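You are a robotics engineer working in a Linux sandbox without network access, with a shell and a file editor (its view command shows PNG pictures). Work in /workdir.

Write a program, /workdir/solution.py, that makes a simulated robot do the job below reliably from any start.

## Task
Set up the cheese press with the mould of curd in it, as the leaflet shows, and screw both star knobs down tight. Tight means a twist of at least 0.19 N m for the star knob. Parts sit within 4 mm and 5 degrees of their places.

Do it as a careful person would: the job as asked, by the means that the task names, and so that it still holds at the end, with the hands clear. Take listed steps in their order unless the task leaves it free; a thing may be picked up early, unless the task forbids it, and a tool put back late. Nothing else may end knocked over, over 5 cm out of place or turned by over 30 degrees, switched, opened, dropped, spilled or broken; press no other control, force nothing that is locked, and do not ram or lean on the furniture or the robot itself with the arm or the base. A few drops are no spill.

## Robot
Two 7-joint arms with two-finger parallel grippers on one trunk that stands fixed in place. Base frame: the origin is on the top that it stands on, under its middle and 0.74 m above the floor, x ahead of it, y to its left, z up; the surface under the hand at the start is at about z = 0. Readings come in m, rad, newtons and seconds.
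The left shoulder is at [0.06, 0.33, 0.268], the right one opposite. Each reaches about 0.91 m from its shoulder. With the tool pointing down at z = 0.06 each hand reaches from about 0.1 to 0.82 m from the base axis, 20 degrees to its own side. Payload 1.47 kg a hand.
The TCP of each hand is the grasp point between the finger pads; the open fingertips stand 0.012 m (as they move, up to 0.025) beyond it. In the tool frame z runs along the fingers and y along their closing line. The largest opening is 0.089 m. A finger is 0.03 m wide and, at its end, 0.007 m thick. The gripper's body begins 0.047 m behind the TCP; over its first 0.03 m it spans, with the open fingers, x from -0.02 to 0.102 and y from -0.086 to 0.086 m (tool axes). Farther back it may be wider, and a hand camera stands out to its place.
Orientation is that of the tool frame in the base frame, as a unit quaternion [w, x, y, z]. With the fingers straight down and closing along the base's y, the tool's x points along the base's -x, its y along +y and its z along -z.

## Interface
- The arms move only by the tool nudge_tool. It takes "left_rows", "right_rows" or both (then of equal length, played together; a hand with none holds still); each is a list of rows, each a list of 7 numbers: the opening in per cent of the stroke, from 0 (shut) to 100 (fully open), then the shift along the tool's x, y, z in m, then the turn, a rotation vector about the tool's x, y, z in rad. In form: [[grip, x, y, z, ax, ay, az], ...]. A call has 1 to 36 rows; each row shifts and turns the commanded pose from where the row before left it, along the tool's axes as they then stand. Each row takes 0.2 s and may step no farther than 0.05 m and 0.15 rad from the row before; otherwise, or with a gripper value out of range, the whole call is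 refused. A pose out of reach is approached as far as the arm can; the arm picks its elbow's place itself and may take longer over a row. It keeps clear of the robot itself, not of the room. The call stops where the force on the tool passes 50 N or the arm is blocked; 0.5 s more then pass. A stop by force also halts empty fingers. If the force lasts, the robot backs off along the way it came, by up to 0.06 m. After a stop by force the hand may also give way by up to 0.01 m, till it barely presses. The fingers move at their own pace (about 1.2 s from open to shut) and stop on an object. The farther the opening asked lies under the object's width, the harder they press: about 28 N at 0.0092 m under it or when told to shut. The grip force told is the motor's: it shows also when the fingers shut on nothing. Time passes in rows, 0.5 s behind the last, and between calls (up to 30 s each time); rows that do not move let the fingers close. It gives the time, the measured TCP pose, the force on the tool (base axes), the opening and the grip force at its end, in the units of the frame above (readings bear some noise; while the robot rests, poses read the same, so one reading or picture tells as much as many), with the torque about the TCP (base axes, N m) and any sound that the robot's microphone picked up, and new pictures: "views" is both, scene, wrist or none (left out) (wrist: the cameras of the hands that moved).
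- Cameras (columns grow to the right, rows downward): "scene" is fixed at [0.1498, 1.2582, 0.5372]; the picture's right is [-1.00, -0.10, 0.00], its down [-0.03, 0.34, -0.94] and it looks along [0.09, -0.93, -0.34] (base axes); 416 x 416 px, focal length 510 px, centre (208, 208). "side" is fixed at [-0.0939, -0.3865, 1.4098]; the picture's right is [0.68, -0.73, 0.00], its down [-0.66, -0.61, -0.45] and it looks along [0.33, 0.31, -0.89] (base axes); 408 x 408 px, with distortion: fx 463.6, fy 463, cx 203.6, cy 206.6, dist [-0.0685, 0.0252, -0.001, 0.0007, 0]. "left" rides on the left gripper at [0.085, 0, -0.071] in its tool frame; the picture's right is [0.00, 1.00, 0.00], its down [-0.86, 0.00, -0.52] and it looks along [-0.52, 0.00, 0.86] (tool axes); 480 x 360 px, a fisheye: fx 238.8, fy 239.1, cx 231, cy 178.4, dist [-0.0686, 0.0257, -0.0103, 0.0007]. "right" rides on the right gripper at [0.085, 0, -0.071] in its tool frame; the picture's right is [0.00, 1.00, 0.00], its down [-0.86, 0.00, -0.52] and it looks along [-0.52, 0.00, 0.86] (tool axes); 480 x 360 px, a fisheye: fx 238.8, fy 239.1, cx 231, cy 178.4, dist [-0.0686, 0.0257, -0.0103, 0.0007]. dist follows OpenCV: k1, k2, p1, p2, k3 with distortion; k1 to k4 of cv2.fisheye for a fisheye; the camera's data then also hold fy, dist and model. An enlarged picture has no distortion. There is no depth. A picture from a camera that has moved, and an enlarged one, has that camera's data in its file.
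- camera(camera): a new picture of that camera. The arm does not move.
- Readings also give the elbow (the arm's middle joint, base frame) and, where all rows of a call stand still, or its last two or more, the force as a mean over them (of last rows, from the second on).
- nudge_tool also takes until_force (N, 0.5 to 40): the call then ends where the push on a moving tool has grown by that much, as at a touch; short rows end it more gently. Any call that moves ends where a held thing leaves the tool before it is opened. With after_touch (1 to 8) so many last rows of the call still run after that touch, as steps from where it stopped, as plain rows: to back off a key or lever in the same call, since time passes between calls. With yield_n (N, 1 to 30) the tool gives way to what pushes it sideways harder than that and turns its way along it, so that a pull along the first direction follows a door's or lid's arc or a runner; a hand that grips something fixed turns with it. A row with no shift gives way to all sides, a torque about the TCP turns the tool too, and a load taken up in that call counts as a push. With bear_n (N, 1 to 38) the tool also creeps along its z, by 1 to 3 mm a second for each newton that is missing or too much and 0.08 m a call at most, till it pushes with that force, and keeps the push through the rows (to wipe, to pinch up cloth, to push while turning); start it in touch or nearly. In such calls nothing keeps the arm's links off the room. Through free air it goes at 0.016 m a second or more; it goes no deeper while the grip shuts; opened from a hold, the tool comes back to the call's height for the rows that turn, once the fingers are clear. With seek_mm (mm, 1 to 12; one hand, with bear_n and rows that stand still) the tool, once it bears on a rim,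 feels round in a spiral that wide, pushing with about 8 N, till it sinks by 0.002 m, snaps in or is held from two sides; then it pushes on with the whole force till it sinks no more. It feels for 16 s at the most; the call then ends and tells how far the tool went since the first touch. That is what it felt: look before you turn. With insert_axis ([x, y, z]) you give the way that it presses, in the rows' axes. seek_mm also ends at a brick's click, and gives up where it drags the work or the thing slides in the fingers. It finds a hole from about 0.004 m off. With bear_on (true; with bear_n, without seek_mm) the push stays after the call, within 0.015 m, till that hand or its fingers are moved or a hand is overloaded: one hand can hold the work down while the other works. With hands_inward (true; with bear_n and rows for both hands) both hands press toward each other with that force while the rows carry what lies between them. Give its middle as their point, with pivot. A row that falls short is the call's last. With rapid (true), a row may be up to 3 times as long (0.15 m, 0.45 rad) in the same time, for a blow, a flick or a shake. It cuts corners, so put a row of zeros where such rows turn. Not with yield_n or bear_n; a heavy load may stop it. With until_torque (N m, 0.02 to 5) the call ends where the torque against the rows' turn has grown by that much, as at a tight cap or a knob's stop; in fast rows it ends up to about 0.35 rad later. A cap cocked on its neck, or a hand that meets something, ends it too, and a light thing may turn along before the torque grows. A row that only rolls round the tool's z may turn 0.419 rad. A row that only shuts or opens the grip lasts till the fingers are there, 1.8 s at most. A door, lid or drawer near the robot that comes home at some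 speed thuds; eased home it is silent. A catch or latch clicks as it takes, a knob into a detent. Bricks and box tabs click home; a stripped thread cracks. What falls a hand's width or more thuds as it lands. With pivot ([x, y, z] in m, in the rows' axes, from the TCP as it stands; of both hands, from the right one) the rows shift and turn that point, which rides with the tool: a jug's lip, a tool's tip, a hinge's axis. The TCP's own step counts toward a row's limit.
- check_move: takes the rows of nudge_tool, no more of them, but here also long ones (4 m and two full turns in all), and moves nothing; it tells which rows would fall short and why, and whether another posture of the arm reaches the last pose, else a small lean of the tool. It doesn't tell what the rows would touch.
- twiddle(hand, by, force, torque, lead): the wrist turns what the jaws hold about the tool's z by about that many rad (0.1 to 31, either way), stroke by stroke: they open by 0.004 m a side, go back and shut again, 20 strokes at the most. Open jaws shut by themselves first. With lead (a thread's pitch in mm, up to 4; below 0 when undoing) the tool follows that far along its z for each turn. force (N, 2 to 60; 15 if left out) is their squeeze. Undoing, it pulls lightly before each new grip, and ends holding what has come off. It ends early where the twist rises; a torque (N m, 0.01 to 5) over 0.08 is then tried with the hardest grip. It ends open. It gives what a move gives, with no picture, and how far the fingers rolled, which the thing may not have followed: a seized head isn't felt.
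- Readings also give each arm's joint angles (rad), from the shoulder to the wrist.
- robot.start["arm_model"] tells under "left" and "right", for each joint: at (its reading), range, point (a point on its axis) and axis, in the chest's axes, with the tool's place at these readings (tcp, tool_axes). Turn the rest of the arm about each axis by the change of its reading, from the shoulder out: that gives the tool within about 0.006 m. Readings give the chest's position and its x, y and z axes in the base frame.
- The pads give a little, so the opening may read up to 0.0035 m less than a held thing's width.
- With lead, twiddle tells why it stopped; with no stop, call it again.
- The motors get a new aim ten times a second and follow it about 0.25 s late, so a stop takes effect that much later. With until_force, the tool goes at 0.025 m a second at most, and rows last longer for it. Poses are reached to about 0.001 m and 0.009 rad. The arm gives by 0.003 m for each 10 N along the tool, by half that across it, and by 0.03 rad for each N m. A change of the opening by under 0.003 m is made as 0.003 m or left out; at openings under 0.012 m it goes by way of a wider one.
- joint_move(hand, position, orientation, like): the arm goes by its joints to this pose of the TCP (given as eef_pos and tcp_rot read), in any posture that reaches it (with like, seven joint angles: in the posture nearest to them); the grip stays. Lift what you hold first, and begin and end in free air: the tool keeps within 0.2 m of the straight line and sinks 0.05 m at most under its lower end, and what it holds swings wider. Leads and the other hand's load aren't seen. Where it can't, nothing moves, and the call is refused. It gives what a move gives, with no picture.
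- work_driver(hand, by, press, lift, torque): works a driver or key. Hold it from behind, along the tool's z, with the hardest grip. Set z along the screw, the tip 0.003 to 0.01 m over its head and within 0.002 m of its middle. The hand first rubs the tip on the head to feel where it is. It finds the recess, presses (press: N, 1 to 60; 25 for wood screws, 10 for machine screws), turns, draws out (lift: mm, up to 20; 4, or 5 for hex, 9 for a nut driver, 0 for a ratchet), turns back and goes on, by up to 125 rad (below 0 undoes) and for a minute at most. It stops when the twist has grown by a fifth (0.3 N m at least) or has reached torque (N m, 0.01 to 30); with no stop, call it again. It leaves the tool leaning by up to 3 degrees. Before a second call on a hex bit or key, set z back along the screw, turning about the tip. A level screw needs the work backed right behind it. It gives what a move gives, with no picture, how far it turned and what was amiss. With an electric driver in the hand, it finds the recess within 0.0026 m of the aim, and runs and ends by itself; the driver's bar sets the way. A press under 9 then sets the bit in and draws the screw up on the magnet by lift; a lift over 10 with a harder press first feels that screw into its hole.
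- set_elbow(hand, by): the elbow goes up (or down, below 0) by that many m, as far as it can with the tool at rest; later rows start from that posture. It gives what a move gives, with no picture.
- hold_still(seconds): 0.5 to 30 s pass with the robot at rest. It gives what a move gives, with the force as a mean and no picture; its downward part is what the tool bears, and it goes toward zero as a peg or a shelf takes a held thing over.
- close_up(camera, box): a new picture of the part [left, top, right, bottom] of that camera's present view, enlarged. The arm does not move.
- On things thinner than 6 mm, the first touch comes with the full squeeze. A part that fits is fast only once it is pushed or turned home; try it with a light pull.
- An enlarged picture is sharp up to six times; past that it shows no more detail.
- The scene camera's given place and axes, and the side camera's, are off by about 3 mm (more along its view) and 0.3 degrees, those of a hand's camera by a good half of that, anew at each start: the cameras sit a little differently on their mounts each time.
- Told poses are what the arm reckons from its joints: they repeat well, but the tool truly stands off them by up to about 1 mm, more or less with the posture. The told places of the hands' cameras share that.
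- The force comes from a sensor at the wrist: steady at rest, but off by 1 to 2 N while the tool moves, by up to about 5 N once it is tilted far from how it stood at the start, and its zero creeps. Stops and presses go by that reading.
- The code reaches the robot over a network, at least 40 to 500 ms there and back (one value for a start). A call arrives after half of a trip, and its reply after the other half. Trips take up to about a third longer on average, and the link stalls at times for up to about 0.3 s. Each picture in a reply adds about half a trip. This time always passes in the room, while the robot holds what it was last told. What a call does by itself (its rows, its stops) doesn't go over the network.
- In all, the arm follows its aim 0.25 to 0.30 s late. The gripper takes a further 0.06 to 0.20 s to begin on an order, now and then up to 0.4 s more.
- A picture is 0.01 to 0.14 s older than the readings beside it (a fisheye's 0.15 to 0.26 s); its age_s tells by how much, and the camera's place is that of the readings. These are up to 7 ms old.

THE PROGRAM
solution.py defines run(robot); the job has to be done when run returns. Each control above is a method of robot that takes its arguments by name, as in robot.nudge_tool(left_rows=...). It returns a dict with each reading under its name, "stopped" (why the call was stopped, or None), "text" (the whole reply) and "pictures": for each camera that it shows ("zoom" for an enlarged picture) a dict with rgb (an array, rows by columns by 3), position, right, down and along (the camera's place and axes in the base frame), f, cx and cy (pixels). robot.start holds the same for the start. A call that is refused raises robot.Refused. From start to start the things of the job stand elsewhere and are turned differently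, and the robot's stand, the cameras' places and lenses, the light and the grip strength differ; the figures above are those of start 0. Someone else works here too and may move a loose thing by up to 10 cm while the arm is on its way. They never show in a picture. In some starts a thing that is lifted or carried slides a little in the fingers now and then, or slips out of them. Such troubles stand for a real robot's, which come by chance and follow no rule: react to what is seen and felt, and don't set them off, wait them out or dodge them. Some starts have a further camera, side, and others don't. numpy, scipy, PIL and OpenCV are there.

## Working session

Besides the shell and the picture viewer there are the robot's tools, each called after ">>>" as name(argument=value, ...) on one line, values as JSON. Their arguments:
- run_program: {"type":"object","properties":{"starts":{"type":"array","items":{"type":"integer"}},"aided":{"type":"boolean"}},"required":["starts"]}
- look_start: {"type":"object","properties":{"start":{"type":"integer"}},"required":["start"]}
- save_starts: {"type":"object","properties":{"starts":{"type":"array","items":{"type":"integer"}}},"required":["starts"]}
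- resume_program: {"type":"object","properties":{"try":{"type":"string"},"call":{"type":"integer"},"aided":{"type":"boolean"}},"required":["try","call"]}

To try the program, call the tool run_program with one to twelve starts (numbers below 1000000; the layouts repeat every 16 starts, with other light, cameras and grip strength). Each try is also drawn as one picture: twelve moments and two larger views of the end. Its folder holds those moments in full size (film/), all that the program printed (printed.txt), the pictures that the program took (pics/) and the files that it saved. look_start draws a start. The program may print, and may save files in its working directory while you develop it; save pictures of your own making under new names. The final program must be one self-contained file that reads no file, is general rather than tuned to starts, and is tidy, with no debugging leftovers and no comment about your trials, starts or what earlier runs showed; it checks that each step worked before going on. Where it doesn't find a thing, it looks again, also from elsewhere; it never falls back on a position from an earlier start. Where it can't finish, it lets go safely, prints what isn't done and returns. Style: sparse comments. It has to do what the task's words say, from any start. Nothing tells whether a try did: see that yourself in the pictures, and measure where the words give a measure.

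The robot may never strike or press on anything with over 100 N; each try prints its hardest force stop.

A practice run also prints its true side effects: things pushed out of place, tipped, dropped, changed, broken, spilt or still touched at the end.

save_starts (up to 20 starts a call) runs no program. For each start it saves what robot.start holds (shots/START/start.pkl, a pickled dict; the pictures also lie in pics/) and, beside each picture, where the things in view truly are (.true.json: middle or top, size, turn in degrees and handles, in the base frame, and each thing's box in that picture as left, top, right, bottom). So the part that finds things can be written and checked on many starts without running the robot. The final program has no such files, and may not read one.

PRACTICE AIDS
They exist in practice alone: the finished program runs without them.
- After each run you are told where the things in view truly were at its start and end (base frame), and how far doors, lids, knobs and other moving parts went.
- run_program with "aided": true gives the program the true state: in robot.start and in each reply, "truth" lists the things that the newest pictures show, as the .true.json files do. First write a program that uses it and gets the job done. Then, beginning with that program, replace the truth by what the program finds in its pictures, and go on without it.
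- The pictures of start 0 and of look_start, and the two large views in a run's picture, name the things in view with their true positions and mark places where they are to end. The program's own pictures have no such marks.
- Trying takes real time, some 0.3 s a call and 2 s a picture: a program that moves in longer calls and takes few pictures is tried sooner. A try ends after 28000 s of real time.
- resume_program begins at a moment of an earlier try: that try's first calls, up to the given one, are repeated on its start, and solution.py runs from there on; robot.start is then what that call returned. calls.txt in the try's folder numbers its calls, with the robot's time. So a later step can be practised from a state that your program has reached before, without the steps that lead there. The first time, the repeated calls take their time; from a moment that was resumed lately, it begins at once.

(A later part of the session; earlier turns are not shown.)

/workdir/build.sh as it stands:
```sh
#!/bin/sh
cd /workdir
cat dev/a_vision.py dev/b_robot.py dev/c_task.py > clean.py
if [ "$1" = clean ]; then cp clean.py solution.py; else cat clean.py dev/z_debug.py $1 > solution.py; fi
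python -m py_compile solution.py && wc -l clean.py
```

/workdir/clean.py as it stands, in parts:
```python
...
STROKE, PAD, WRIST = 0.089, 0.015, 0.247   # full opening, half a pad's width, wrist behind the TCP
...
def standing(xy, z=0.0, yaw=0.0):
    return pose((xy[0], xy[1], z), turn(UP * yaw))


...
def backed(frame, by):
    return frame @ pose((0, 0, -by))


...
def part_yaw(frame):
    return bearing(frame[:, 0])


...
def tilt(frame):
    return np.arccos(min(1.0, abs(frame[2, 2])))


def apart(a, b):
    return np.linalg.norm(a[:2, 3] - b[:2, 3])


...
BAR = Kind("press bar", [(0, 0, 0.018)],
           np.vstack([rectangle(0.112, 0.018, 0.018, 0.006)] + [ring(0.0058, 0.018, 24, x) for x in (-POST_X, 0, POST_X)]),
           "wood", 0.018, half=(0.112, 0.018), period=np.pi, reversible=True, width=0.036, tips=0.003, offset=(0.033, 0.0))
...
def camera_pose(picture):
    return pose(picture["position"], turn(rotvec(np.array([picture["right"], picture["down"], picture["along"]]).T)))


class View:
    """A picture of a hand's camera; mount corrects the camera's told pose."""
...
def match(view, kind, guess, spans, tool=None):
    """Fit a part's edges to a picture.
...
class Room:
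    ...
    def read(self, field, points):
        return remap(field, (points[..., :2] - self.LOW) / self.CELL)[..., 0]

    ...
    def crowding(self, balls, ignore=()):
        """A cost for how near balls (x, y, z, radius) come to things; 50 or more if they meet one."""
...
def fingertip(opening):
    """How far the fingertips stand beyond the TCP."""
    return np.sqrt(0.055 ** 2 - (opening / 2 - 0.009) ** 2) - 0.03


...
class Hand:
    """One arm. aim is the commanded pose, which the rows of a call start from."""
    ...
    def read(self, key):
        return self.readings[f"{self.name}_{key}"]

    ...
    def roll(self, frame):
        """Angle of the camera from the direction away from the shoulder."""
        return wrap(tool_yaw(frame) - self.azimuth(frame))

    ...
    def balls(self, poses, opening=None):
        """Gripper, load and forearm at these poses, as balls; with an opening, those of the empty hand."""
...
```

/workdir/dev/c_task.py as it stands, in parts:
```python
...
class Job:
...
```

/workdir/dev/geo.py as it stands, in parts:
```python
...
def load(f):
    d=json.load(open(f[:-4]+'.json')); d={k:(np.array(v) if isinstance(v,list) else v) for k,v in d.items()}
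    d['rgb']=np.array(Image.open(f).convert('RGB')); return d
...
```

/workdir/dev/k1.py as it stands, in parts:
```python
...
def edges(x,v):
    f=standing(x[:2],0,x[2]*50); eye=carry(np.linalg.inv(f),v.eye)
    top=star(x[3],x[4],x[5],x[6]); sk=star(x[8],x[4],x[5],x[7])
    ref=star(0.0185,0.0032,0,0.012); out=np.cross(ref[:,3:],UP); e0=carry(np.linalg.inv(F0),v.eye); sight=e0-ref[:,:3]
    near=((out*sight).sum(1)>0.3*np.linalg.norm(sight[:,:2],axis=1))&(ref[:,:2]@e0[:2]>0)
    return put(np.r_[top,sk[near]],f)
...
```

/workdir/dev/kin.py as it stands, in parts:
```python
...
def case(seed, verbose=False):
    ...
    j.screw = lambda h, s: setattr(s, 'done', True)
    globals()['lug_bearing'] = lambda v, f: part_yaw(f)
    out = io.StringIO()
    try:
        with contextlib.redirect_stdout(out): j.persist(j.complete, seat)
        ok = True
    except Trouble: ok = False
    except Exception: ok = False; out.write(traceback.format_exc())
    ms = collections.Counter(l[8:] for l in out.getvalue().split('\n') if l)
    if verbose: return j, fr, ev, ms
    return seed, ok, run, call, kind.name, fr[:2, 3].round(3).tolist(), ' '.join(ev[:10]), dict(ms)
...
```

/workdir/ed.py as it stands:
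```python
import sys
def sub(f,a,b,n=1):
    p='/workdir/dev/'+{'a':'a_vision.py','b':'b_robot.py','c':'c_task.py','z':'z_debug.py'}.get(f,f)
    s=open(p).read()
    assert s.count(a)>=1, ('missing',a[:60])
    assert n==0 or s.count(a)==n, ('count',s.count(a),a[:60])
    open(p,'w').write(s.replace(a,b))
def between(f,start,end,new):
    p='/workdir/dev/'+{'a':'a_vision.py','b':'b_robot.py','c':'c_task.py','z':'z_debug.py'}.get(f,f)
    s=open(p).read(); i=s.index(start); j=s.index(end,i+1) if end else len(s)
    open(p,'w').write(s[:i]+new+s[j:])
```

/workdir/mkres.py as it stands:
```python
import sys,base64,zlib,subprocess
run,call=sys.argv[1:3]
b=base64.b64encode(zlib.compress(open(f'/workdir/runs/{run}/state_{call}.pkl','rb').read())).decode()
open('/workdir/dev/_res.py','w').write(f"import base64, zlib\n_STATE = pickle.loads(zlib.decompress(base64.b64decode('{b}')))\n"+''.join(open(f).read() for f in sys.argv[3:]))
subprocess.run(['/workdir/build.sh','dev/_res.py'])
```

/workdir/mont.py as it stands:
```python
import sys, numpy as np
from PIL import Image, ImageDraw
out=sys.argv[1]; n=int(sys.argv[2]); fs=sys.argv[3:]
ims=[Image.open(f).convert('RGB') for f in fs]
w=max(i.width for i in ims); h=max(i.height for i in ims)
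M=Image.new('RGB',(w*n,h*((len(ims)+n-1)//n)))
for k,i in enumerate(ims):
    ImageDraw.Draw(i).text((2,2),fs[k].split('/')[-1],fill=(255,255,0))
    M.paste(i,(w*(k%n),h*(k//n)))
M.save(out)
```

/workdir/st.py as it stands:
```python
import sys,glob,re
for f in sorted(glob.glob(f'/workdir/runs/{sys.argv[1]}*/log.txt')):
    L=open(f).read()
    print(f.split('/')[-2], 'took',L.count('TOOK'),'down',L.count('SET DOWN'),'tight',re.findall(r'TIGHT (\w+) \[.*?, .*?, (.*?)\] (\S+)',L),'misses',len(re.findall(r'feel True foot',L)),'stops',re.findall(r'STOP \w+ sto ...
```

```bash
cd /workdir && python st.py 062 && grep -n "FITTED follower" runs/062_start179/log.txt && ls runs/062_start179/state_1[3-7]*.pkl && cat > dev/w6.py <<'EOF'
_c = Job.complete
def _complete(self, seat):
    if seat.done: return
    if not hasattr(self, "_x"):
        self._x = 1
        for h in self.hands: h.aim = h.tcp
    _c(self, seat); raise SystemError("done")
Job.complete = _complete
EOF
n=$(grep "FITTED follower" runs/062_start179/log.txt | sed 's/^\[\([0-9]*\) .*/\1/'); python mkres.py 062_start179 $n dev/w6.py
```

```text
062_start178 took 14 down 2 tight [('True', '0.35', '0.02'), ('True', '0.32', '0.0')] misses 15 stops []
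062_start179 took 15 down 2 tight [('True', '0.32', '0.03'), ('True', '0.31', '0.01')] misses 9 stops []
062_start182 took 18 down 7 tight [('True', '0.33', '0.01'), ('True', '0.32', '0.02')] misses 12 stops []
062_start183 took 14 down 2 tight [('True', '0.3', '0.0'), ('True', '0.3', '-0.01')] misses 7 stops []
062_start184 took 15 down 4 tight [('True', '0.32', '0.02'), ('True', '0.31', '0.01')] misses 8 stops []
062_start185 took 13 down 2 tight [('True', '0.31', '0.01'), ('True', '0.3', '0.0')] misses 9 stops []
062_start186 took 14 down 3 tight [('True', '0.29', '-0.01'), ('True', '0.3', '0.0')] misses 9 stops []
062_start187 took 14 down 2 tight [('True', '0.32', '0.01'), ('True', '0.28', '-0.01')] misses 14 stops []
062_start188 took 13 down 2 tight [('True', '0.28', '-0.02'), ('True', '0.29', '-0.01')] misses 8 stops []
062_start189 took 15 down 4 tight [('True', '0.3', '0.0'), ('True', '0.31', '0.0')] misses 13 stops []
062_start190 took 13 down 2 tight [('True', '0.33', '0.01'), ('True', '0.28', '-0.02')] misses 7 stops []
062_start191 took 12 down 1 tight [('True', '0.32', '0.02'), ('True', '0.33', '0.02')] misses 5 stops []
98:[159 286s] === FITTED follower disc [ 406.35 -117.33   84.     21.93    0.  ] rel base [ 0.4415  0.3496 84.    ]
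runs/062_start179/state_134.pkl
runs/062_start179/state_147.pkl
runs/062_start179/state_159.pkl
runs/062_start179/state_167.pkl
runs/062_start179/state_174.pkl
1782 clean.py
```

>>> resume_program(try="061_start179", call=163)

```text
start 179: the program ran to its end; ended at 406 s after 56 calls; force stops 0; side effects: none; picture: runs/063_start179/film.png
truly, at the start (base frame, m): press base middle [0.407, -0.117, 0.111], turned 172.0 degrees; whey dish middle [0.4, 0.185, 0.012], turned 132.0 degrees; curd mould middle [0.387, -0.448, 0.037], turned -104.0 degrees; follower disc middle [0.147, 0.103, 0.019], turned -4.0 degrees; pusher block middle [0.191, -0.429, 0.032], turned 33.0 degrees; press bar middle [0.228, -0.1, 0.009], turned -90.0 degrees; press spring middle [0.294, 0.323, 0.018], turned 47.0 degrees; thrust washer middle [0.244, -0.344, 0.005], turned -33.0 degrees; press spring middle [0.271, 0.112, 0.018], turned -84.0 degrees; thrust washer middle [0.559, -0.265, 0.005], turned 0.0 degrees; star knob middle [0.171, -0.177, 0.014], turned 5.0 degrees; star knob middle [0.285, -0.27, 0.014], turned 149.0 degrees; leaflet middle [0.632, 0.225, 0.133], turned -83.0 degrees
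truly, at the end (base frame, m): press base middle [0.407, -0.117, 0.111], turned 172.0 degrees; whey dish middle [0.407, -0.117, 0.042], turned 173.0 degrees; curd mould middle [0.407, -0.116, 0.071], turned -81.0 degrees; follower disc middle [0.407, -0.117, 0.103], turned 18.0 degrees; pusher block middle [0.407, -0.117, 0.129], turned 141.0 degrees; press bar middle [0.228, -0.1, 0.009], turned -90.0 degrees; press spring middle [0.294, 0.323, 0.018], turned 47.0 degrees; thrust washer middle [0.244, -0.344, 0.005], turned -33.0 degrees; press spring middle [0.271, 0.112, 0.018], turned -84.0 degrees; thrust washer middle [0.559, -0.265, 0.005], turned 0.0 degrees; star knob middle [0.171, -0.177, 0.014], turned 5.0 degrees; star knob middle [0.285, -0.27, 0.014], turned 149.0 degrees; leaflet middle [0.632, 0.225, 0.133], turned -83.0 degrees
Mishap: the pusher block has moved
[176 325s] HUNTED pusher block [ 101.3  -429.05    0.     34.49    0.  ] axis [0. 0. 1.] seated False
_c(self, seat); raise SystemError("done")
SystemError: done
```

```bash
cd /workdir && ./build.sh clean && cat > dev/kin4.py <<'EOF'
import sys
src=open('/workdir/dev/kin.py').read().split("if __name__")[0]
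exec(src)
_la = Job.look_at; _r = Hand.route
def route(h, g):
    r = _r(h, g)
    if V[0]: print('   route', h.name, 'from', h.aim[:3,3].round(3), round(h.roll(h.aim),2), 'to', g[:3,3].round(3), round(h.roll(g),2), r is not None, 'crowd', round(h.room.crowding(h.balls([g], STROKE)),1))
    return r
V=[0]
def la(j, *a):
    V[0]=1; r=_la(j,*a); V[0]=0; print('look_at', a[0].round(3), r and r.name); return r
Job.look_at, Hand.route = la, route
j, fr, ev, ms = case(200682, True)
print(ev); print('\n'.join(ms))
EOF
sed -i "s/ms = collections.Counter(l\[8:\]/ms = collections.Counter(l[0 if verbose else 8:]/" dev/kin.py; python dev/kin4.py | cut -c1-200
```

```text
1782 clean.py
['hunt0', 'shove', 'hunt0', 'takel']
   route left from [0.385 0.052 0.247] 2.15 to [0.436 0.083 0.3  ] 0.06 True crowd 0.0
look_at [0.479 0.058 0.018] left
   route left from [0.436 0.083 0.3  ] 0.06 to [0.434 0.136 0.3  ] 2.57 True crowd 0.0
   route right from [0.538 0.077 0.109] -2.4 to [0.462 0.074 0.3  ] 0.26 False crowd 0.0
   route right from [0.538 0.077 0.109] -2.4 to [0.487 0.068 0.3  ] 0.82 False crowd 0.0
   route right from [0.538 0.077 0.109] -2.4 to [0.444 0.093 0.3  ] -0.31 False crowd 0.0
   route right from [0.538 0.077 0.109] -2.4 to [0.504 0.108 0.3  ] -1.3 False crowd 0.0
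   route right from [0.538 0.077 0.109] -2.4 to [0.532 0.04  0.3  ] -1.71 False crowd 0.0
   route right from [0.538 0.077 0.109] -2.4 to [0.437 0.118 0.3  ] -0.87 False crowd 0.0
   route right from [0.538 0.077 0.109] -2.4 to [0.497 0.1   0.3  ] -1.82 False crowd 0.0
   route right from [0.538 0.077 0.109] -2.4 to [0.512 0.074 0.3  ] 1.36 False crowd 0.3
   route right from [0.538 0.077 0.109] -2.4 to [0.47  0.128 0.3  ] 1.78 False crowd 0.0
   route right from [0.538 0.077 0.109] -2.4 to [0.444 0.143 0.3  ] -1.41 False crowd 0.0
   route right from [0.538 0.077 0.109] -2.4 to [0.487 0.098 0.3  ] -2.36 False crowd 0.0
   route right from [0.538 0.077 0.109] -2.4 to [0.487 0.028 0.3  ] -2.27 False crowd 0.0
look_at [0.487 0.118 0.018] None
Mishap: NOLOOK 0.477
```

```bash
cd /workdir && awk 'length>125 {print FILENAME": "FNR": "length": "$0}' dev/a_vision.py dev/b_robot.py dev/c_task.py; grep -n "#" solution.py | grep -v "^[0-9]*:# ----" | cut -c1-170
```

```text
dev/a_vision.py: 204: 134:             edges.append(np.stack([radius * np.cos(a), radius * np.sin(a), z, 0 * a, 0 * a, 0 * a + 1], -1).reshape(len(eyes), -1, 6))
dev/a_vision.py: 229: 126:             "steel", 0.016, hollow=(0.059, 0.004), rests=(0, 180), width=0.005, tips=0.011, floor=0.008, offset=(0.0, 0.0595))
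dev/a_vision.py: 231: 130:              "cream", 0.066, hollow=(0.047, 0.05), rests=(0, 90, 180), width=0.005, tips=0.054, floor=0.054, offset=(0.0, 0.0473))
dev/a_vision.py: 232: 131: FOLLOWER = Kind("follower disc", [(0.046, 0, 0.014), (0.009, 0.014, 0.038)], np.r_[ring(0.046, 0.014, 72), ring(0.007, 0.038, 24)],
dev/a_vision.py: 234: 128: PUSHER = Kind("pusher block", [(0.025, 0, 0.052), (0.004, 0.052, 0.063)], np.r_[ring(0.025, 0.052, 64), ring(0.003, 0.063, 16)],
dev/c_task.py: 49: 126:                     ways.append((18 + 8 * min(map(leftover, ends)) - 300 * depth, backed(way, fingertip(kind.width) - depth)))
dev/c_task.py: 438: 132:                         detour = 3 * apart(spot, start) + 0.3 * abs(roll - hand.roll(hand.aim)) + 4 * abs(roll) * (tilt(goal) > 0.7)
19:STROKE, PAD, WRIST = 0.089, 0.015, 0.247   # full opening, half a pad's width, wrist behind the TCP
20:ROLL_LIMIT, SWEEP = 2.7, 4 * np.pi / 3     # of the wrist either way, and of one stroke on a knob
21:TIGHT = 0.29                               # twist to reach on a knob, with a margin over the 0.19 asked
23:LEANS = np.radians((-32, 70))              # of the tool, with which a part can be stood on the table
24:LIFT = 0.018                               # of a part just taken, back along the tool
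25:NARROW = 0.004                             # opening of fingers that push
26:TUCKED = 0.21                              # distance of a drawn-in hand from its shoulder
28:# Places to look from, as distance from the shoulder and azimuth (outward is positive).
31:# Roll of the wrist, and the TCP's distance behind and above the post's end.
158:    stack: list                 # its sections, as (radius, bottom, top)
159:    edges: np.ndarray           # upper edges
161:    face: float = 0.0           # height of the face that shows the paint
162:    half: tuple = (0.0, 0.0)    # half sides, for the rectangular parts
163:    period: float = 0.0         # turn after which it looks the same; 0 if round
164:    skirt: np.ndarray = None    # lower edges; on the near side they stand in for a rounded top's
165:    shaft: tuple = None         # heights between which its flanks are seen
166:    hollow: tuple = None        # radius and floor of a vessel's inside
167:    bore: float = 0.0           # radius of the hole in its foot
168:    rests: tuple = (0, 90)      # tilts, in degrees, at which it can lie on the table
169:    reversible: bool = False    # alike at both ends
170:    width: float = 0.0          # between the pads
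171:    tips: float = 0.0           # height of the fingertips in the grasp
172:    floor: float = 0.002        # lowest height that a pad's corner may take
173:    offset: tuple = (0.0, 0.0)  # of the grasp from the part's axis, in tool x and y
248:# Ranges of log red/blue, log red/green and log brightness, each relative to the table top.
682:        self.mount, self.base = np.eye(4), None   # once calibrated, with the press base as this arm finds it
686:        self.load = self.held = None   # the kind of part in the fingers, and its pose in the tool frame
687:        self.mishaps = []              # tool poses at which a step went wrong
765:    # -- moving
831:        clear = maximum_filter1d(own + self.room.headroom(self.balls(path), margin), 3)   # also between the poses
958:    # -- gripping
982:    # -- looking
1021:    post: int = None       # the post that it goes over, if on just one
1130:    # -- finding things
1340:    # -- taking
1507:    # -- placing
1581:            home = seat.z + (0.005 if on_posts and attempt > 1 else 0.002)   # so far down the posts there is no rim
1592:            if np.linalg.norm(push) > 1.3:   # what it leans on pushes it toward the middle
1643:    # -- screwing
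1714:    # -- the whole
```

```bash
cd /workdir && cp clean.py /tmp/before.py && python - <<'EOF'
from ed import *
sub('a','''            edges.append(np.stack([radius * np.cos(a), radius * np.sin(a), z, 0 * a, 0 * a, 0 * a + 1], -1).reshape(len(eyes), -1, 6))
''','''            flanks = np.stack([radius * np.cos(a), radius * np.sin(a), z, 0 * a, 0 * a, 0 * a + 1], -1)
            edges.append(flanks.reshape(len(eyes), -1, 6))
''')
sub('a','''rests=(0, 180), width=0.005, tips=0.011,''','''rests=(0, 180),
            width=0.005, tips=0.011,''')
sub('a','''rests=(0, 90, 180), width=0.005, tips=0.054,''','''rests=(0, 90, 180),
             width=0.005, tips=0.054,''')
sub('a','''(0.009, 0.014, 0.038)], np.r_[''','''(0.009, 0.014, 0.038)],
                np.r_[''')
sub('a','''(0.004, 0.052, 0.063)], np.r_[''','''(0.004, 0.052, 0.063)],
              np.r_[''')
sub('c','''                    ways.append((18 + 8 * min(map(leftover, ends)) - 300 * depth, backed(way, fingertip(kind.width) - depth)))
''','''                    work = 18 + 8 * min(map(leftover, ends)) - 300 * depth
                    ways.append((work, backed(way, fingertip(kind.width) - depth)))
''')
sub('c','''                        detour = 3 * apart(spot, start) + 0.3 * abs(roll - hand.roll(hand.aim)) + 4 * abs(roll) * (tilt(goal) > 0.7)
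''','''                        detour = 3 * apart(spot, start) + 0.3 * abs(roll - hand.roll(hand.aim))
                        detour += 4 * abs(roll) * (tilt(goal) > 0.7)
''')
EOF
./build.sh clean; diff /tmp/before.py solution.py | grep -c '^[<>]'; timeout 200 python dev/kin.py 0 40 | cut -c1-200; mkdir -p bak4 && cp dev/a_vision.py dev/b_robot.py dev/c_task.py solution.py bak4/; md5sum solution.py
```

```text
1789 clean.py
21
done 40
c4f46ef98a191a9f6d9c8e51b8b905ef  solution.py
```

>>> run_program(starts=[192,193,194,195,196,197,198,199,200,201,202,203])

```text
start 192: the program ran to its end; ended at 971 s after 506 calls; force stops 0; side effects: none; picture: runs/064_start192/film.png
truly, at the start (base frame, m): press base middle [0.381, 0.02, 0.111], turned -93.0 degrees; whey dish middle [0.41, 0.295, 0.012], turned 30.0 degrees; curd mould middle [0.452, -0.183, 0.037], turned -92.0 degrees; follower disc middle [0.222, 0.22, 0.019], turned -11.0 degrees; pusher block middle [0.556, -0.249, 0.032], turned 94.0 degrees; press bar middle [0.116, 0.038, 0.009], turned -98.0 degrees; press spring middle [0.186, 0.38, 0.018], turned 56.0 degrees; thrust washer middle [0.224, -0.162, 0.005], turned -85.0 degrees; press spring middle [0.218, 0.318, 0.018], turned -154.0 degrees; thrust washer middle [0.414, -0.415, 0.005], turned -168.0 degrees; star knob middle [0.311, -0.338, 0.014], turned 67.0 degrees; star knob middle [0.567, -0.002, 0.014], turned -82.0 degrees; leaflet middle [0.655, 0.266, 0.133], turned -85.0 degrees
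truly, at the end (base frame, m): press base middle [0.381, 0.02, 0.111], turned -93.0 degrees; whey dish middle [0.382, 0.02, 0.042], turned -30.0 degrees; curd mould middle [0.382, 0.02, 0.071], turned -20.0 degrees; follower disc middle [0.382, 0.02, 0.103], turned -73.0 degrees; pusher block middle [0.382, 0.021, 0.129], turned 122.0 degrees; press bar middle [0.382, 0.02, 0.159], turned -93.0 degrees; press spring middle [0.386, 0.108, 0.186], turned -22.0 degrees; thrust washer middle [0.386, 0.108, 0.208], turned 167.0 degrees; press spring middle [0.378, -0.067, 0.186], turned -100.0 degrees; thrust washer middle [0.378, -0.067, 0.208], turned -94.0 degrees; star knob middle [0.377, -0.068, 0.228], turned 161.0 degrees; star knob middle [0.386, 0.108, 0.228], turned -94.0 degrees
Mishap: the follower disc is not properly in the fingers
The press is set up and both knobs are tight.

start 193: the program ran to its end; ended at 999 s after 515 calls; force stops 0; side effects: none; picture: runs/064_start193/film.png
truly, at the start (base frame, m): press base middle [0.38, 0.018, 0.111], turned -97.0 degrees; whey dish middle [0.361, 0.282, 0.012], turned 176.0 degrees; curd mould middle [0.535, -0.184, 0.037], turned 172.0 degrees; follower disc middle [0.191, 0.325, 0.019], turned 78.0 degrees; pusher block middle [0.243, -0.306, 0.032], turned -162.0 degrees; press bar middle [0.232, 0.081, 0.009], turned -92.0 degrees; press spring middle [0.172, 0.109, 0.018], turned 23.0 degrees; thrust washer middle [0.326, -0.389, 0.005], turned 74.0 degrees; press spring middle [0.526, 0.059, 0.018], turned 135.0 degrees; thrust washer middle [0.473, -0.364, 0.005], turned -59.0 degrees; star knob middle [0.15, -0.043, 0.014], turned -163.0 degrees; star knob middle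 [0.342, -0.249, 0.014], turned 176.0 degrees; leaflet middle [0.657, 0.3, 0.133], turned -90.0 degrees
truly, at the end (base frame, m): press base middle [0.38, 0.018, 0.111], turned -97.0 degrees; whey dish middle [0.38, 0.018, 0.042], turned 81.0 degrees; curd mould middle [0.381, 0.018, 0.071], turned -121.0 degrees; follower disc middle [0.381, 0.018, 0.103], turned 39.0 degrees; pusher block middle [0.381, 0.018, 0.129], turned -138.0 degrees; press bar middle [0.38, 0.017, 0.159], turned 82.0 degrees; press spring middle [0.369, -0.07, 0.186], turned 136.0 degrees; thrust washer middle [0.369, -0.069, 0.208], turned 138.0 degrees; press spring middle [0.392, 0.105, 0.186], turned 67.0 degrees; thrust washer middle [0.391, 0.105, 0.208], turned -126.0 degrees; star knob middle [0.369, -0.069, 0.228], turned -143.0 degrees; star knob middle [0.391, 0.105, 0.228], turned -24.0 degrees
The press is set up and both knobs are tight.

start 194: the program ran to its end; ended at 1085 s after 582 calls; force stops 0; side effects: none; picture: runs/064_start194/film.png
truly, at the start (base frame, m): press base middle [0.417, -0.051, 0.111], turned 73.0 degrees; whey dish middle [0.32, 0.232, 0.012], turned -112.0 degrees; curd mould middle [0.5, -0.297, 0.037], turned 37.0 degrees; follower disc middle [0.29, 0.466, 0.019], turned 102.0 degrees; pusher block middle [0.286, -0.426, 0.032], turned 86.0 degrees; press bar middle [0.215, -0.051, 0.009], turned -86.0 degrees; press spring middle [0.423, 0.359, 0.018], turned -121.0 degrees; thrust washer middle [0.106, -0.253, 0.005], turned -69.0 degrees; press spring middle [0.208, 0.26, 0.018], turned 177.0 degrees; thrust washer middle [0.197, -0.358, 0.005], turned 25.0 degrees; star knob middle [0.114, 0.013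, 0.014], turned 58.0 degrees; star knob middle [0.343, -0.266, 0.014], turned 160.0 degrees; leaflet middle [0.619, 0.333, 0.133], turned -84.0 degrees
truly, at the end (base frame, m): press base middle [0.417, -0.052, 0.111], turned 73.0 degrees; whey dish middle [0.416, -0.052, 0.042], turned -168.0 degrees; curd mould middle [0.417, -0.052, 0.071], turned 110.0 degrees; follower disc middle [0.417, -0.051, 0.103], turned 88.0 degrees; pusher block middle [0.417, -0.051, 0.129], turned 143.0 degrees; press bar middle [0.418, -0.052, 0.159], turned -107.0 degrees; press spring middle [0.392, -0.135, 0.186], turned -24.0 degrees; thrust washer middle [0.442, 0.032, 0.208], turned 154.0 degrees; press spring middle [0.443, 0.033, 0.186], turned 139.0 degrees; thrust washer middle [0.392, -0.135, 0.208], turned 79.0 degrees; star knob middle [0.443, 0.033, 0.228], turned -153.0 degrees; star knob middle [0.392, -0.136, 0.228], turned -152.0 degrees
Mishap: the left hand stopped: stopped in row 19 (left hand): the held thing left the tool; the commanded pose is now the measured one
Mishap: the follower disc is not properly in the fingers
Mishap: the right hand stopped: stopped in row 7 (right hand): the held thing left the tool; the commanded pose is now the measured one
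The press is set up and both knobs are tight.

start 195: the program ran to its end; ended at 942 s after 527 calls; force stops 0; side effects: none; picture: runs/064_start195/film.png
truly, at the start (base frame, m): press base middle [0.407, -0.117, 0.111], turned 172.0 degrees; whey dish middle [0.4, 0.185, 0.012], turned 132.0 degrees; curd mould middle [0.387, -0.448, 0.037], turned -104.0 degrees; follower disc middle [0.147, 0.103, 0.019], turned -4.0 degrees; pusher block middle [0.191, -0.429, 0.032], turned 33.0 degrees; press bar middle [0.228, -0.1, 0.009], turned -90.0 degrees; press spring middle [0.294, 0.323, 0.018], turned 47.0 degrees; thrust washer middle [0.244, -0.344, 0.005], turned -33.0 degrees; press spring middle [0.271, 0.112, 0.018], turned -84.0 degrees; thrust washer middle [0.559, -0.265, 0.005], turned 0.0 degrees; star knob middle [0.171, -0.177, 0.014], turned 5.0 degrees; star knob middle [0.285, -0.27, 0.014], turned 149.0 degrees; leaflet middle [0.632, 0.225, 0.133], turned -83.0 degrees
truly, at the end (base frame, m): press base middle [0.407, -0.117, 0.111], turned 172.0 degrees; whey dish middle [0.407, -0.118, 0.042], turned 172.0 degrees; curd mould middle [0.407, -0.118, 0.071], turned -82.0 degrees; follower disc middle [0.407, -0.118, 0.103], turned 18.0 degrees; pusher block middle [0.407, -0.117, 0.129], turned 106.0 degrees; press bar middle [0.407, -0.117, 0.159], turned -8.0 degrees; press spring middle [0.32, -0.105, 0.186], turned 8.0 degrees; thrust washer middle [0.32, -0.105, 0.208], turned 3.0 degrees; press spring middle [0.493, -0.13, 0.186], turned -13.0 degrees; thrust washer middle [0.494, -0.129, 0.208], turned 141.0 degrees; star knob middle [0.32, -0.104, 0.228], turned -55.0 degrees; star knob middle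 [0.494, -0.13, 0.228], turned -88.0 degrees
Mishap: the right hand stopped: stopped in row 4 (right hand): the held thing left the tool; the commanded pose is now the measured one
The press is set up and both knobs are tight.

start 196: the program ran to its end; ended at 951 s after 497 calls; force stops 0; side effects: none; picture: runs/064_start196/film.png
truly, at the start (base frame, m): press base middle [0.368, -0.1, 0.111], turned -90.0 degrees; whey dish middle [0.419, 0.187, 0.012], turned -109.0 degrees; curd mould middle [0.399, -0.529, 0.037], turned 42.0 degrees; follower disc middle [0.151, 0.038, 0.019], turned 37.0 degrees; pusher block middle [0.26, -0.483, 0.032], turned -5.0 degrees; press bar middle [0.158, -0.141, 0.009], turned 39.0 degrees; press spring middle [0.344, 0.324, 0.018], turned -1.0 degrees; thrust washer middle [0.201, -0.35, 0.005], turned 135.0 degrees; press spring middle [0.187, 0.174, 0.018], turned 72.0 degrees; thrust washer middle [0.538, -0.275, 0.005], turned 88.0 degrees; star knob middle [0.312, -0.348, 0.014], turned -80.0 degrees; star knob middle [0.379, -0.338, 0.014], turned -144.0 degrees; leaflet middle [0.628, 0.222, 0.133], turned -85.0 degrees
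truly, at the end (base frame, m): press base middle [0.368, -0.1, 0.111], turned -90.0 degrees; whey dish middle [0.369, -0.101, 0.042], turned -152.0 degrees; curd mould middle [0.369, -0.1, 0.071], turned 159.0 degrees; follower disc middle [0.369, -0.1, 0.103], turned -9.0 degrees; pusher block middle [0.369, -0.1, 0.129], turned 55.0 degrees; press bar middle [0.369, -0.1, 0.159], turned 90.0 degrees; press spring middle [0.368, -0.189, 0.186], turned -54.0 degrees; thrust washer middle [0.369, -0.013, 0.208], turned 89.0 degrees; press spring middle [0.369, -0.013, 0.186], turned 52.0 degrees; thrust washer middle [0.368, -0.188, 0.208], turned 147.0 degrees; star knob middle [0.368, -0.188, 0.228], turned 44.0 degrees; star knob middle [0.369, -0.012, 0.228], turned 42.0 degrees
The press is set up and both knobs are tight.

start 197: the program ran to its end; ended at 1102 s after 555 calls; force stops 0; side effects: none; picture: runs/064_start197/film.png
truly, at the start (base frame, m): press base middle [0.357, 0.042, 0.111], turned -84.0 degrees; whey dish middle [0.379, 0.269, 0.012], turned -105.0 degrees; curd mould middle [0.459, -0.242, 0.037], turned -113.0 degrees; follower disc middle [0.292, 0.44, 0.019], turned 164.0 degrees; pusher block middle [0.261, -0.367, 0.032], turned 51.0 degrees; press bar middle [0.207, 0.04, 0.009], turned -91.0 degrees; press spring middle [0.167, 0.19, 0.018], turned 93.0 degrees; thrust washer middle [0.142, -0.054, 0.005], turned -11.0 degrees; press spring middle [0.083, 0.178, 0.018], turned -125.0 degrees; thrust washer middle [0.342, -0.147, 0.005], turned 31.0 degrees; star knob middle [0.351, -0.366, 0.014], turned -48.0 degrees; star knob middle [0.524, -0.015, 0.014], turned 75.0 degrees; leaflet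 middle [0.635, 0.302, 0.133], turned -88.0 degrees
truly, at the end (base frame, m): press base middle [0.356, 0.042, 0.111], turned -84.0 degrees; whey dish middle [0.357, 0.042, 0.042], turned 158.0 degrees; curd mould middle [0.357, 0.042, 0.071], turned -32.0 degrees; follower disc middle [0.357, 0.042, 0.103], turned 96.0 degrees; pusher block middle [0.357, 0.042, 0.129], turned 116.0 degrees; press bar middle [0.357, 0.042, 0.159], turned 96.0 degrees; press spring middle [0.365, -0.045, 0.186], turned -136.0 degrees; thrust washer middle [0.366, -0.045, 0.208], turned -20.0 degrees; press spring middle [0.347, 0.13, 0.186], turned -105.0 degrees; thrust washer middle [0.348, 0.129, 0.208], turned 19.0 degrees; star knob middle [0.366, -0.046, 0.228], turned 49.0 degrees; star knob middle [0.347, 0.129, 0.228], turned 50.0 degrees
Mishap: the right hand stopped: stopped in row 11 (right hand): the held thing left the tool; the commanded pose is now the measured one
The press is set up and both knobs are tight.

start 198: the program ran to its end; ended at 1246 s after 652 calls; force stops 0; side effects: none; picture: runs/064_start198/film.png
truly, at the start (base frame, m): press base middle [0.38, -0.142, 0.111], turned -166.0 degrees; whey dish middle [0.338, 0.123, 0.012], turned -19.0 degrees; curd mould middle [0.343, -0.448, 0.037], turned -143.0 degrees; follower disc middle [0.118, 0.202, 0.019], turned 56.0 degrees; pusher block middle [0.217, -0.457, 0.032], turned -138.0 degrees; press bar middle [0.176, -0.115, 0.009], turned -95.0 degrees; press spring middle [0.22, 0.324, 0.018], turned 14.0 degrees; thrust washer middle [-0.011, -0.256, 0.005], turned -108.0 degrees; press spring middle [0.189, 0.078, 0.018], turned 5.0 degrees; thrust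 washer middle [0.244, -0.316, 0.005], turned 90.0 degrees; star knob middle [0.097, -0.209, 0.014], turned -115.0 degrees; star knob middle [0.102, -0.134, 0.014], turned -148.0 degrees; leaflet middle [0.551, 0.206, 0.133], turned -91.0 degrees
truly, at the end (base frame, m): press base middle [0.38, -0.142, 0.111], turned -166.0 degrees; whey dish middle [0.38, -0.142, 0.042], turned -47.0 degrees; curd mould middle [0.381, -0.142, 0.071], turned -115.0 degrees; follower disc middle [0.381, -0.142, 0.103], turned 52.0 degrees; pusher block middle [0.38, -0.141, 0.129], turned -35.0 degrees; press bar middle [0.381, -0.142, 0.159], turned -166.0 degrees; press spring middle [0.465, -0.121, 0.186], turned 67.0 degrees; thrust washer middle [0.466, -0.121, 0.208], turned -97.0 degrees; press spring middle [0.295, -0.162, 0.186], turned -39.0 degrees; thrust washer middle [0.295, -0.163, 0.208], turned 119.0 degrees; star knob middle [0.466, -0.121, 0.228], turned -94.0 degrees; star knob middle [0.295, -0.163, 0.228], turned 147.0 degrees
Mishap: the fingers meet something at the press bar
Mishap: the right hand stopped: stopped in row 11 (right hand): the held thing left the tool; the commanded pose is now the measured one
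The press is set up and both knobs are tight.

start 199: the program ran to its end; ended at 925 s after 483 calls; force stops 0; side effects: none; picture: runs/064_start199/film.png
truly, at the start (base frame, m): press base middle [0.361, -0.065, 0.111], turned -101.0 degrees; whey dish middle [0.406, 0.284, 0.012], turned -156.0 degrees; curd mould middle [0.585, -0.28, 0.037], turned 56.0 degrees; follower disc middle [0.254, 0.16, 0.019], turned -84.0 degrees; pusher block middle [0.374, -0.398, 0.032], turned -74.0 degrees; press bar middle [0.136, -0.024, 0.009], turned -80.0 degrees; press spring middle [0.451, 0.131, 0.018], turned -24.0 degrees; thrust washer middle [0.286, -0.251, 0.005], turned -27.0 degrees; press spring middle [0.235, 0.302, 0.018], turned 24.0 degrees; thrust washer middle [0.445, -0.328, 0.005], turned 21.0 degrees; star knob middle [0.517, -0.16, 0.014], turned 24.0 degrees; star knob middle [0.105, -0.191, 0.014], turned 125.0 degrees; leaflet middle [0.622, 0.218, 0.133], turned -90.0 degrees
truly, at the end (base frame, m): press base middle [0.361, -0.065, 0.111], turned -101.0 degrees; whey dish middle [0.361, -0.066, 0.042], turned 79.0 degrees; curd mould middle [0.361, -0.065, 0.071], turned 136.0 degrees; follower disc middle [0.361, -0.066, 0.103], turned -95.0 degrees; pusher block middle [0.361, -0.065, 0.129], turned -25.0 degrees; press bar middle [0.361, -0.065, 0.159], turned -101.0 degrees; press spring middle [0.345, -0.151, 0.186], turned -154.0 degrees; thrust washer middle [0.378, 0.021, 0.208], turned -113.0 degrees; press spring middle [0.378, 0.021, 0.186], turned -33.0 degrees; thrust washer middle [0.344, -0.151, 0.208], turned 70.0 degrees; star knob middle [0.344, -0.151, 0.228], turned 93.0 degrees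; star knob middle [0.378, 0.021, 0.228], turned -132.0 degrees
The press is set up and both knobs are tight.

start 200: the program ran to its end; ended at 1087 s after 578 calls; force stops 0; side effects: none; picture: runs/064_start200/film.png
truly, at the start (base frame, m): press base middle [0.444, -0.085, 0.111], turned -28.0 degrees; whey dish middle [0.347, 0.154, 0.012], turned -87.0 degrees; curd mould middle [0.468, -0.334, 0.037], turned -22.0 degrees; follower disc middle [0.226, 0.314, 0.019], turned 144.0 degrees; pusher block middle [0.311, -0.275, 0.032], turned -119.0 degrees; press bar middle [0.257, -0.058, 0.009], turned -88.0 degrees; press spring middle [0.455, 0.25, 0.018], turned 105.0 degrees; thrust washer middle [0.336, -0.454, 0.005], turned 165.0 degrees; press spring middle [0.163, 0.163, 0.018], turned -46.0 degrees; thrust washer middle [0.094, -0.189, 0.005], turned -68.0 degrees; star knob middle [0.147, 0.048, 0.014], turned -159.0 degrees; star knob middle [0.2, -0.159, 0.014], turned -88.0 degrees; leaflet middle [0.62, 0.367, 0.133], turned -99.0 degrees
truly, at the end (base frame, m): press base middle [0.444, -0.085, 0.111], turned -28.0 degrees; whey dish middle [0.444, -0.085, 0.042], turned -90.0 degrees; curd mould middle [0.444, -0.085, 0.071], turned -50.0 degrees; follower disc middle [0.445, -0.085, 0.103], turned 22.0 degrees; pusher block middle [0.444, -0.085, 0.129], turned -102.0 degrees; press bar middle [0.445, -0.085, 0.159], turned -28.0 degrees; press spring middle [0.522, -0.126, 0.186], turned -125.0 degrees; thrust washer middle [0.522, -0.126, 0.208], turned -43.0 degrees; press spring middle [0.367, -0.043, 0.186], turned 25.0 degrees; thrust washer middle [0.367, -0.043, 0.208], turned -142.0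 degrees; star knob middle [0.522, -0.126, 0.228], turned -91.0 degrees; star knob middle [0.367, -0.043, 0.228], turned 44.0 degrees
Mishap: the left hand stopped: stopped in row 4 (left hand): the held thing left the tool; the commanded pose is now the measured one
Mishap: the right hand stopped: stopped in row 25 (right hand): the held thing left the tool; the commanded pose is now the measured one
The press is set up and both knobs are tight.

start 201: the program ran to its end; ended at 870 s after 481 calls; force stops 0; side effects: none; picture: runs/064_start201/film.png
truly, at the start (base frame, m): press base middle [0.4, -0.028, 0.111], turned 108.0 degrees; whey dish middle [0.453, 0.26, 0.012], turned -8.0 degrees; curd mould middle [0.387, -0.465, 0.037], turned 73.0 degrees; follower disc middle [0.3, 0.192, 0.019], turned 65.0 degrees; pusher block middle [0.344, -0.338, 0.032], turned 69.0 degrees; press bar middle [0.134, 0.15, 0.009], turned -115.0 degrees; press spring middle [0.205, 0.345, 0.018], turned 106.0 degrees; thrust washer middle [0.222, -0.076, 0.005], turned 152.0 degrees; press spring middle [0.276, 0.346, 0.018], turned 87.0 degrees; thrust washer middle [0.199, -0.259, 0.005], turned -133.0 degrees; star knob middle [0.567, -0.256, 0.014], turned -167.0 degrees; star knob middle [0.196, -0.012, 0.014], turned 72.0 degrees; leaflet middle [0.669, 0.314, 0.133], turned -92.0 degrees
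truly, at the end (base frame, m): press base middle [0.401, -0.028, 0.111], turned 108.0 degrees; whey dish middle [0.401, -0.028, 0.042], turned -11.0 degrees; curd mould middle [0.402, -0.028, 0.071], turned -151.0 degrees; follower disc middle [0.401, -0.028, 0.103], turned 68.0 degrees; pusher block middle [0.402, -0.027, 0.129], turned 118.0 degrees; press bar middle [0.401, -0.027, 0.159], turned -72.0 degrees; press spring middle [0.374, 0.056, 0.186], turned 71.0 degrees; thrust washer middle [0.427, -0.112, 0.208], turned 140.0 degrees; press spring middle [0.427, -0.112, 0.186], turned 72.0 degrees; thrust washer middle [0.374, 0.056, 0.208], turned 153.0 degrees; star knob middle [0.374, 0.056, 0.228], turned 2.0 degrees; star knob middle [0.427, -0.111, 0.228], turned 118.0 degrees
The press is set up and both knobs are tight.

start 202: the program ran to its end; ended at 1078 s after 514 calls; force stops 0; side effects: none; picture: runs/064_start202/film.png
truly, at the start (base frame, m): press base middle [0.36, -0.087, 0.111], turned -90.0 degrees; whey dish middle [0.415, 0.241, 0.012], turned -110.0 degrees; curd mould middle [0.376, -0.297, 0.037], turned -79.0 degrees; follower disc middle [0.183, 0.188, 0.019], turned -90.0 degrees; pusher block middle [0.333, -0.443, 0.032], turned -83.0 degrees; press bar middle [0.224, -0.101, 0.009], turned 91.0 degrees; press spring middle [0.33, 0.083, 0.018], turned 8.0 degrees; thrust washer middle [0.181, -0.412, 0.005], turned -56.0 degrees; press spring middle [0.501, -0.182, 0.018], turned 58.0 degrees; thrust washer middle [0.159, -0.121, 0.005], turned 97.0 degrees; star knob middle [0.531, -0.403, 0.014], turned 177.0 degrees; star knob middle [0.075, -0.209, 0.014], turned 112.0 degrees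; leaflet middle [0.654, 0.182, 0.133], turned -91.0 degrees
truly, at the end (base frame, m): press base middle [0.36, -0.087, 0.111], turned -89.0 degrees; whey dish middle [0.36, -0.087, 0.042], turned 149.0 degrees; curd mould middle [0.361, -0.087, 0.071], turned 11.0 degrees; follower disc middle [0.361, -0.087, 0.103], turned -89.0 degrees; pusher block middle [0.361, -0.087, 0.129], turned -8.0 degrees; press bar middle [0.361, -0.086, 0.159], turned -89.0 degrees; press spring middle [0.359, 0.001, 0.186], turned 68.0 degrees; thrust washer middle [0.36, 0.001, 0.208], turned -87.0 degrees; press spring middle [0.362, -0.174, 0.186], turned 103.0 degrees; thrust washer middle [0.361, -0.175, 0.208], turned 97.0 degrees; star knob middle [0.361, -0.175, 0.228], turned -79.0 degrees; star knob middle [0.359, 0.001, 0.228], turned 178.0 degrees
The press is set up and both knobs are tight.

start 203: the program ran to its end; ended at 985 s after 533 calls; force stops 0; side effects: none; picture: runs/064_start203/film.png
truly, at the start (base frame, m): press base middle [0.359, 0.06, 0.111], turned -87.0 degrees; whey dish middle [0.317, 0.288, 0.012], turned -22.0 degrees; curd mould middle [0.363, -0.191, 0.037], turned 178.0 degrees; follower disc middle [0.32, 0.444, 0.019], turned -106.0 degrees; pusher block middle [0.157, -0.184, 0.032], turned -34.0 degrees; press bar middle [0.131, 0.071, 0.009], turned -83.0 degrees; press spring middle [0.224, 0.161, 0.018], turned 123.0 degrees; thrust washer middle [0.234, 0.03, 0.005], turned 116.0 degrees; press spring middle [0.159, 0.286, 0.018], turned -13.0 degrees; thrust washer middle [0.227, -0.105, 0.005], turned -137.0 degrees; star knob middle [0.496, -0.088, 0.014], turned -157.0 degrees; star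 knob middle [0.371, -0.39, 0.014], turned 46.0 degrees; leaflet middle [0.6, 0.338, 0.133], turned -97.0 degrees
truly, at the end (base frame, m): press base middle [0.359, 0.06, 0.111], turned -87.0 degrees; whey dish middle [0.359, 0.06, 0.042], turned -88.0 degrees; curd mould middle [0.359, 0.061, 0.071], turned -104.0 degrees; follower disc middle [0.359, 0.06, 0.103], turned 160.0 degrees; pusher block middle [0.359, 0.06, 0.129], turned -46.0 degrees; press bar middle [0.358, 0.06, 0.159], turned 93.0 degrees; press spring middle [0.363, -0.028, 0.186], turned -5.0 degrees; thrust washer middle [0.355, 0.147, 0.208], turned -131.0 degrees; press spring middle [0.354, 0.148, 0.186], turned -52.0 degrees; thrust washer middle [0.364, -0.028, 0.208], turned -134.0 degrees; star knob middle [0.355, 0.148, 0.228], turned 33.0 degrees; star knob middle [0.363, -0.028, 0.228], turned 167.0 degrees
Mishap: the left hand stopped: stopped in row 6 (left hand): the held thing left the tool; the commanded pose is now the measured one
The press is set up and both knobs are tight.
```

```bash
cd /workdir && md5sum solution.py runs/064_start198/solution.py && grep -c "left the tool" runs/064_*/printed.txt | tr '\n' ' '; grep -c "not properly" runs/064_*/printed.txt | tr '\n' ' '; cd runs/064_start198/pics && ls *.png | sort -n | awk -F_ '$1>215 && $1<330' | tr '\n' ' '
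```

```text
c4f46ef98a191a9f6d9c8e51b8b905ef  solution.py
c4f46ef98a191a9f6d9c8e51b8b905ef  runs/064_start198/solution.py
runs/064_start192/printed.txt:0 runs/064_start193/printed.txt:0 runs/064_start194/printed.txt:2 runs/064_start195/printed.txt:1 runs/064_start196/printed.txt:0 runs/064_start197/printed.txt:1 runs/064_start198/printed.txt:1 runs/064_start199/printed.txt:0 runs/064_start200/printed.txt:2 runs/064_start201/printed.txt:0 runs/064_start202/printed.txt:0 runs/064_start203/printed.txt:1 runs/064_start192/printed.txt:1 runs/064_start193/printed.txt:0 runs/064_start194/printed.txt:1 runs/064_start195/printed.txt:0 runs/064_start196/printed.txt:0 runs/064_start197/printed.txt:0 runs/064_start198/printed.txt:0 runs/064_start199/printed.txt:0 runs/064_start200/printed.txt:0 runs/064_start201/printed.txt:0 runs/064_start202/printed.txt:0 runs/064_start203/printed.txt:0 225_zoom.png 234_zoom.png 243_zoom.png 251_zoom.png 254_zoom.png 255_zoom.png 256_zoom.png 261_zoom.png 269_right.png 270_zoom.png 271_zoom.png 272_zoom.png 276_zoom.png 280_zoom.png 292_zoom.png 304_zoom.png 314_zoom.png 317_zoom.png 318_zoom.png 327_zoom.png 
```

View /workdir/runs/064_start198/film.png

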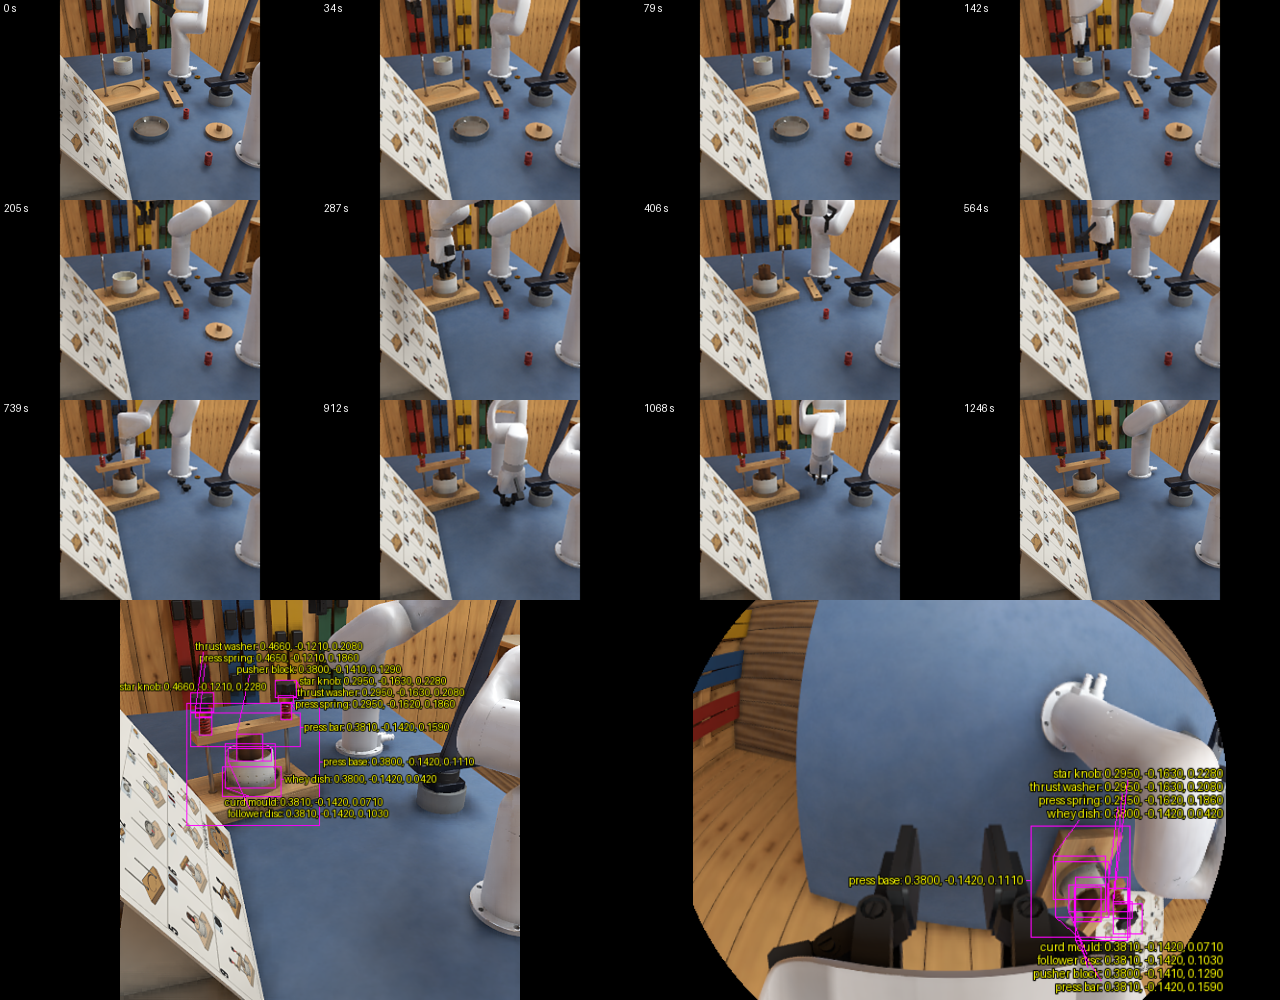

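```bash
cd /workdir/runs/064_start198/pics && python /workdir/mont.py /workdir/m.png 4 261_zoom.png 269_right.png 270_zoom.png 280_zoom.png && python - <<'EOF'
import os
os.chdir('/workdir')
exec(open('/workdir/dev/geo.py').read())
for n in (261, 280):
    p = load(f'/workdir/runs/064_start198/pics/{n}_zoom.png'); v = View(p, camera_pose(p), np.eye(4))
    best = max((match(v, BAR, standing((0.176 + dx, -0.115 + dy), 0, np.radians(-95)), (0.02, 0.02, 0, 0, 0, 0.15)) for dx in (-0.07, -0.035, 0, 0.035, 0.07) for dy in (-0.07, -0.035, 0, 0.035, 0.07)), key=lambda m: m[1])
    print(n, best[0][:2, 3], round(np.degrees(part_yaw(best[0])), 1), round(best[1], 2))
EOF
```

```text
261 [ 0.177 -0.116] -95.2 1.0
280 [ 0.163 -0.166] -95.3 1.0
```

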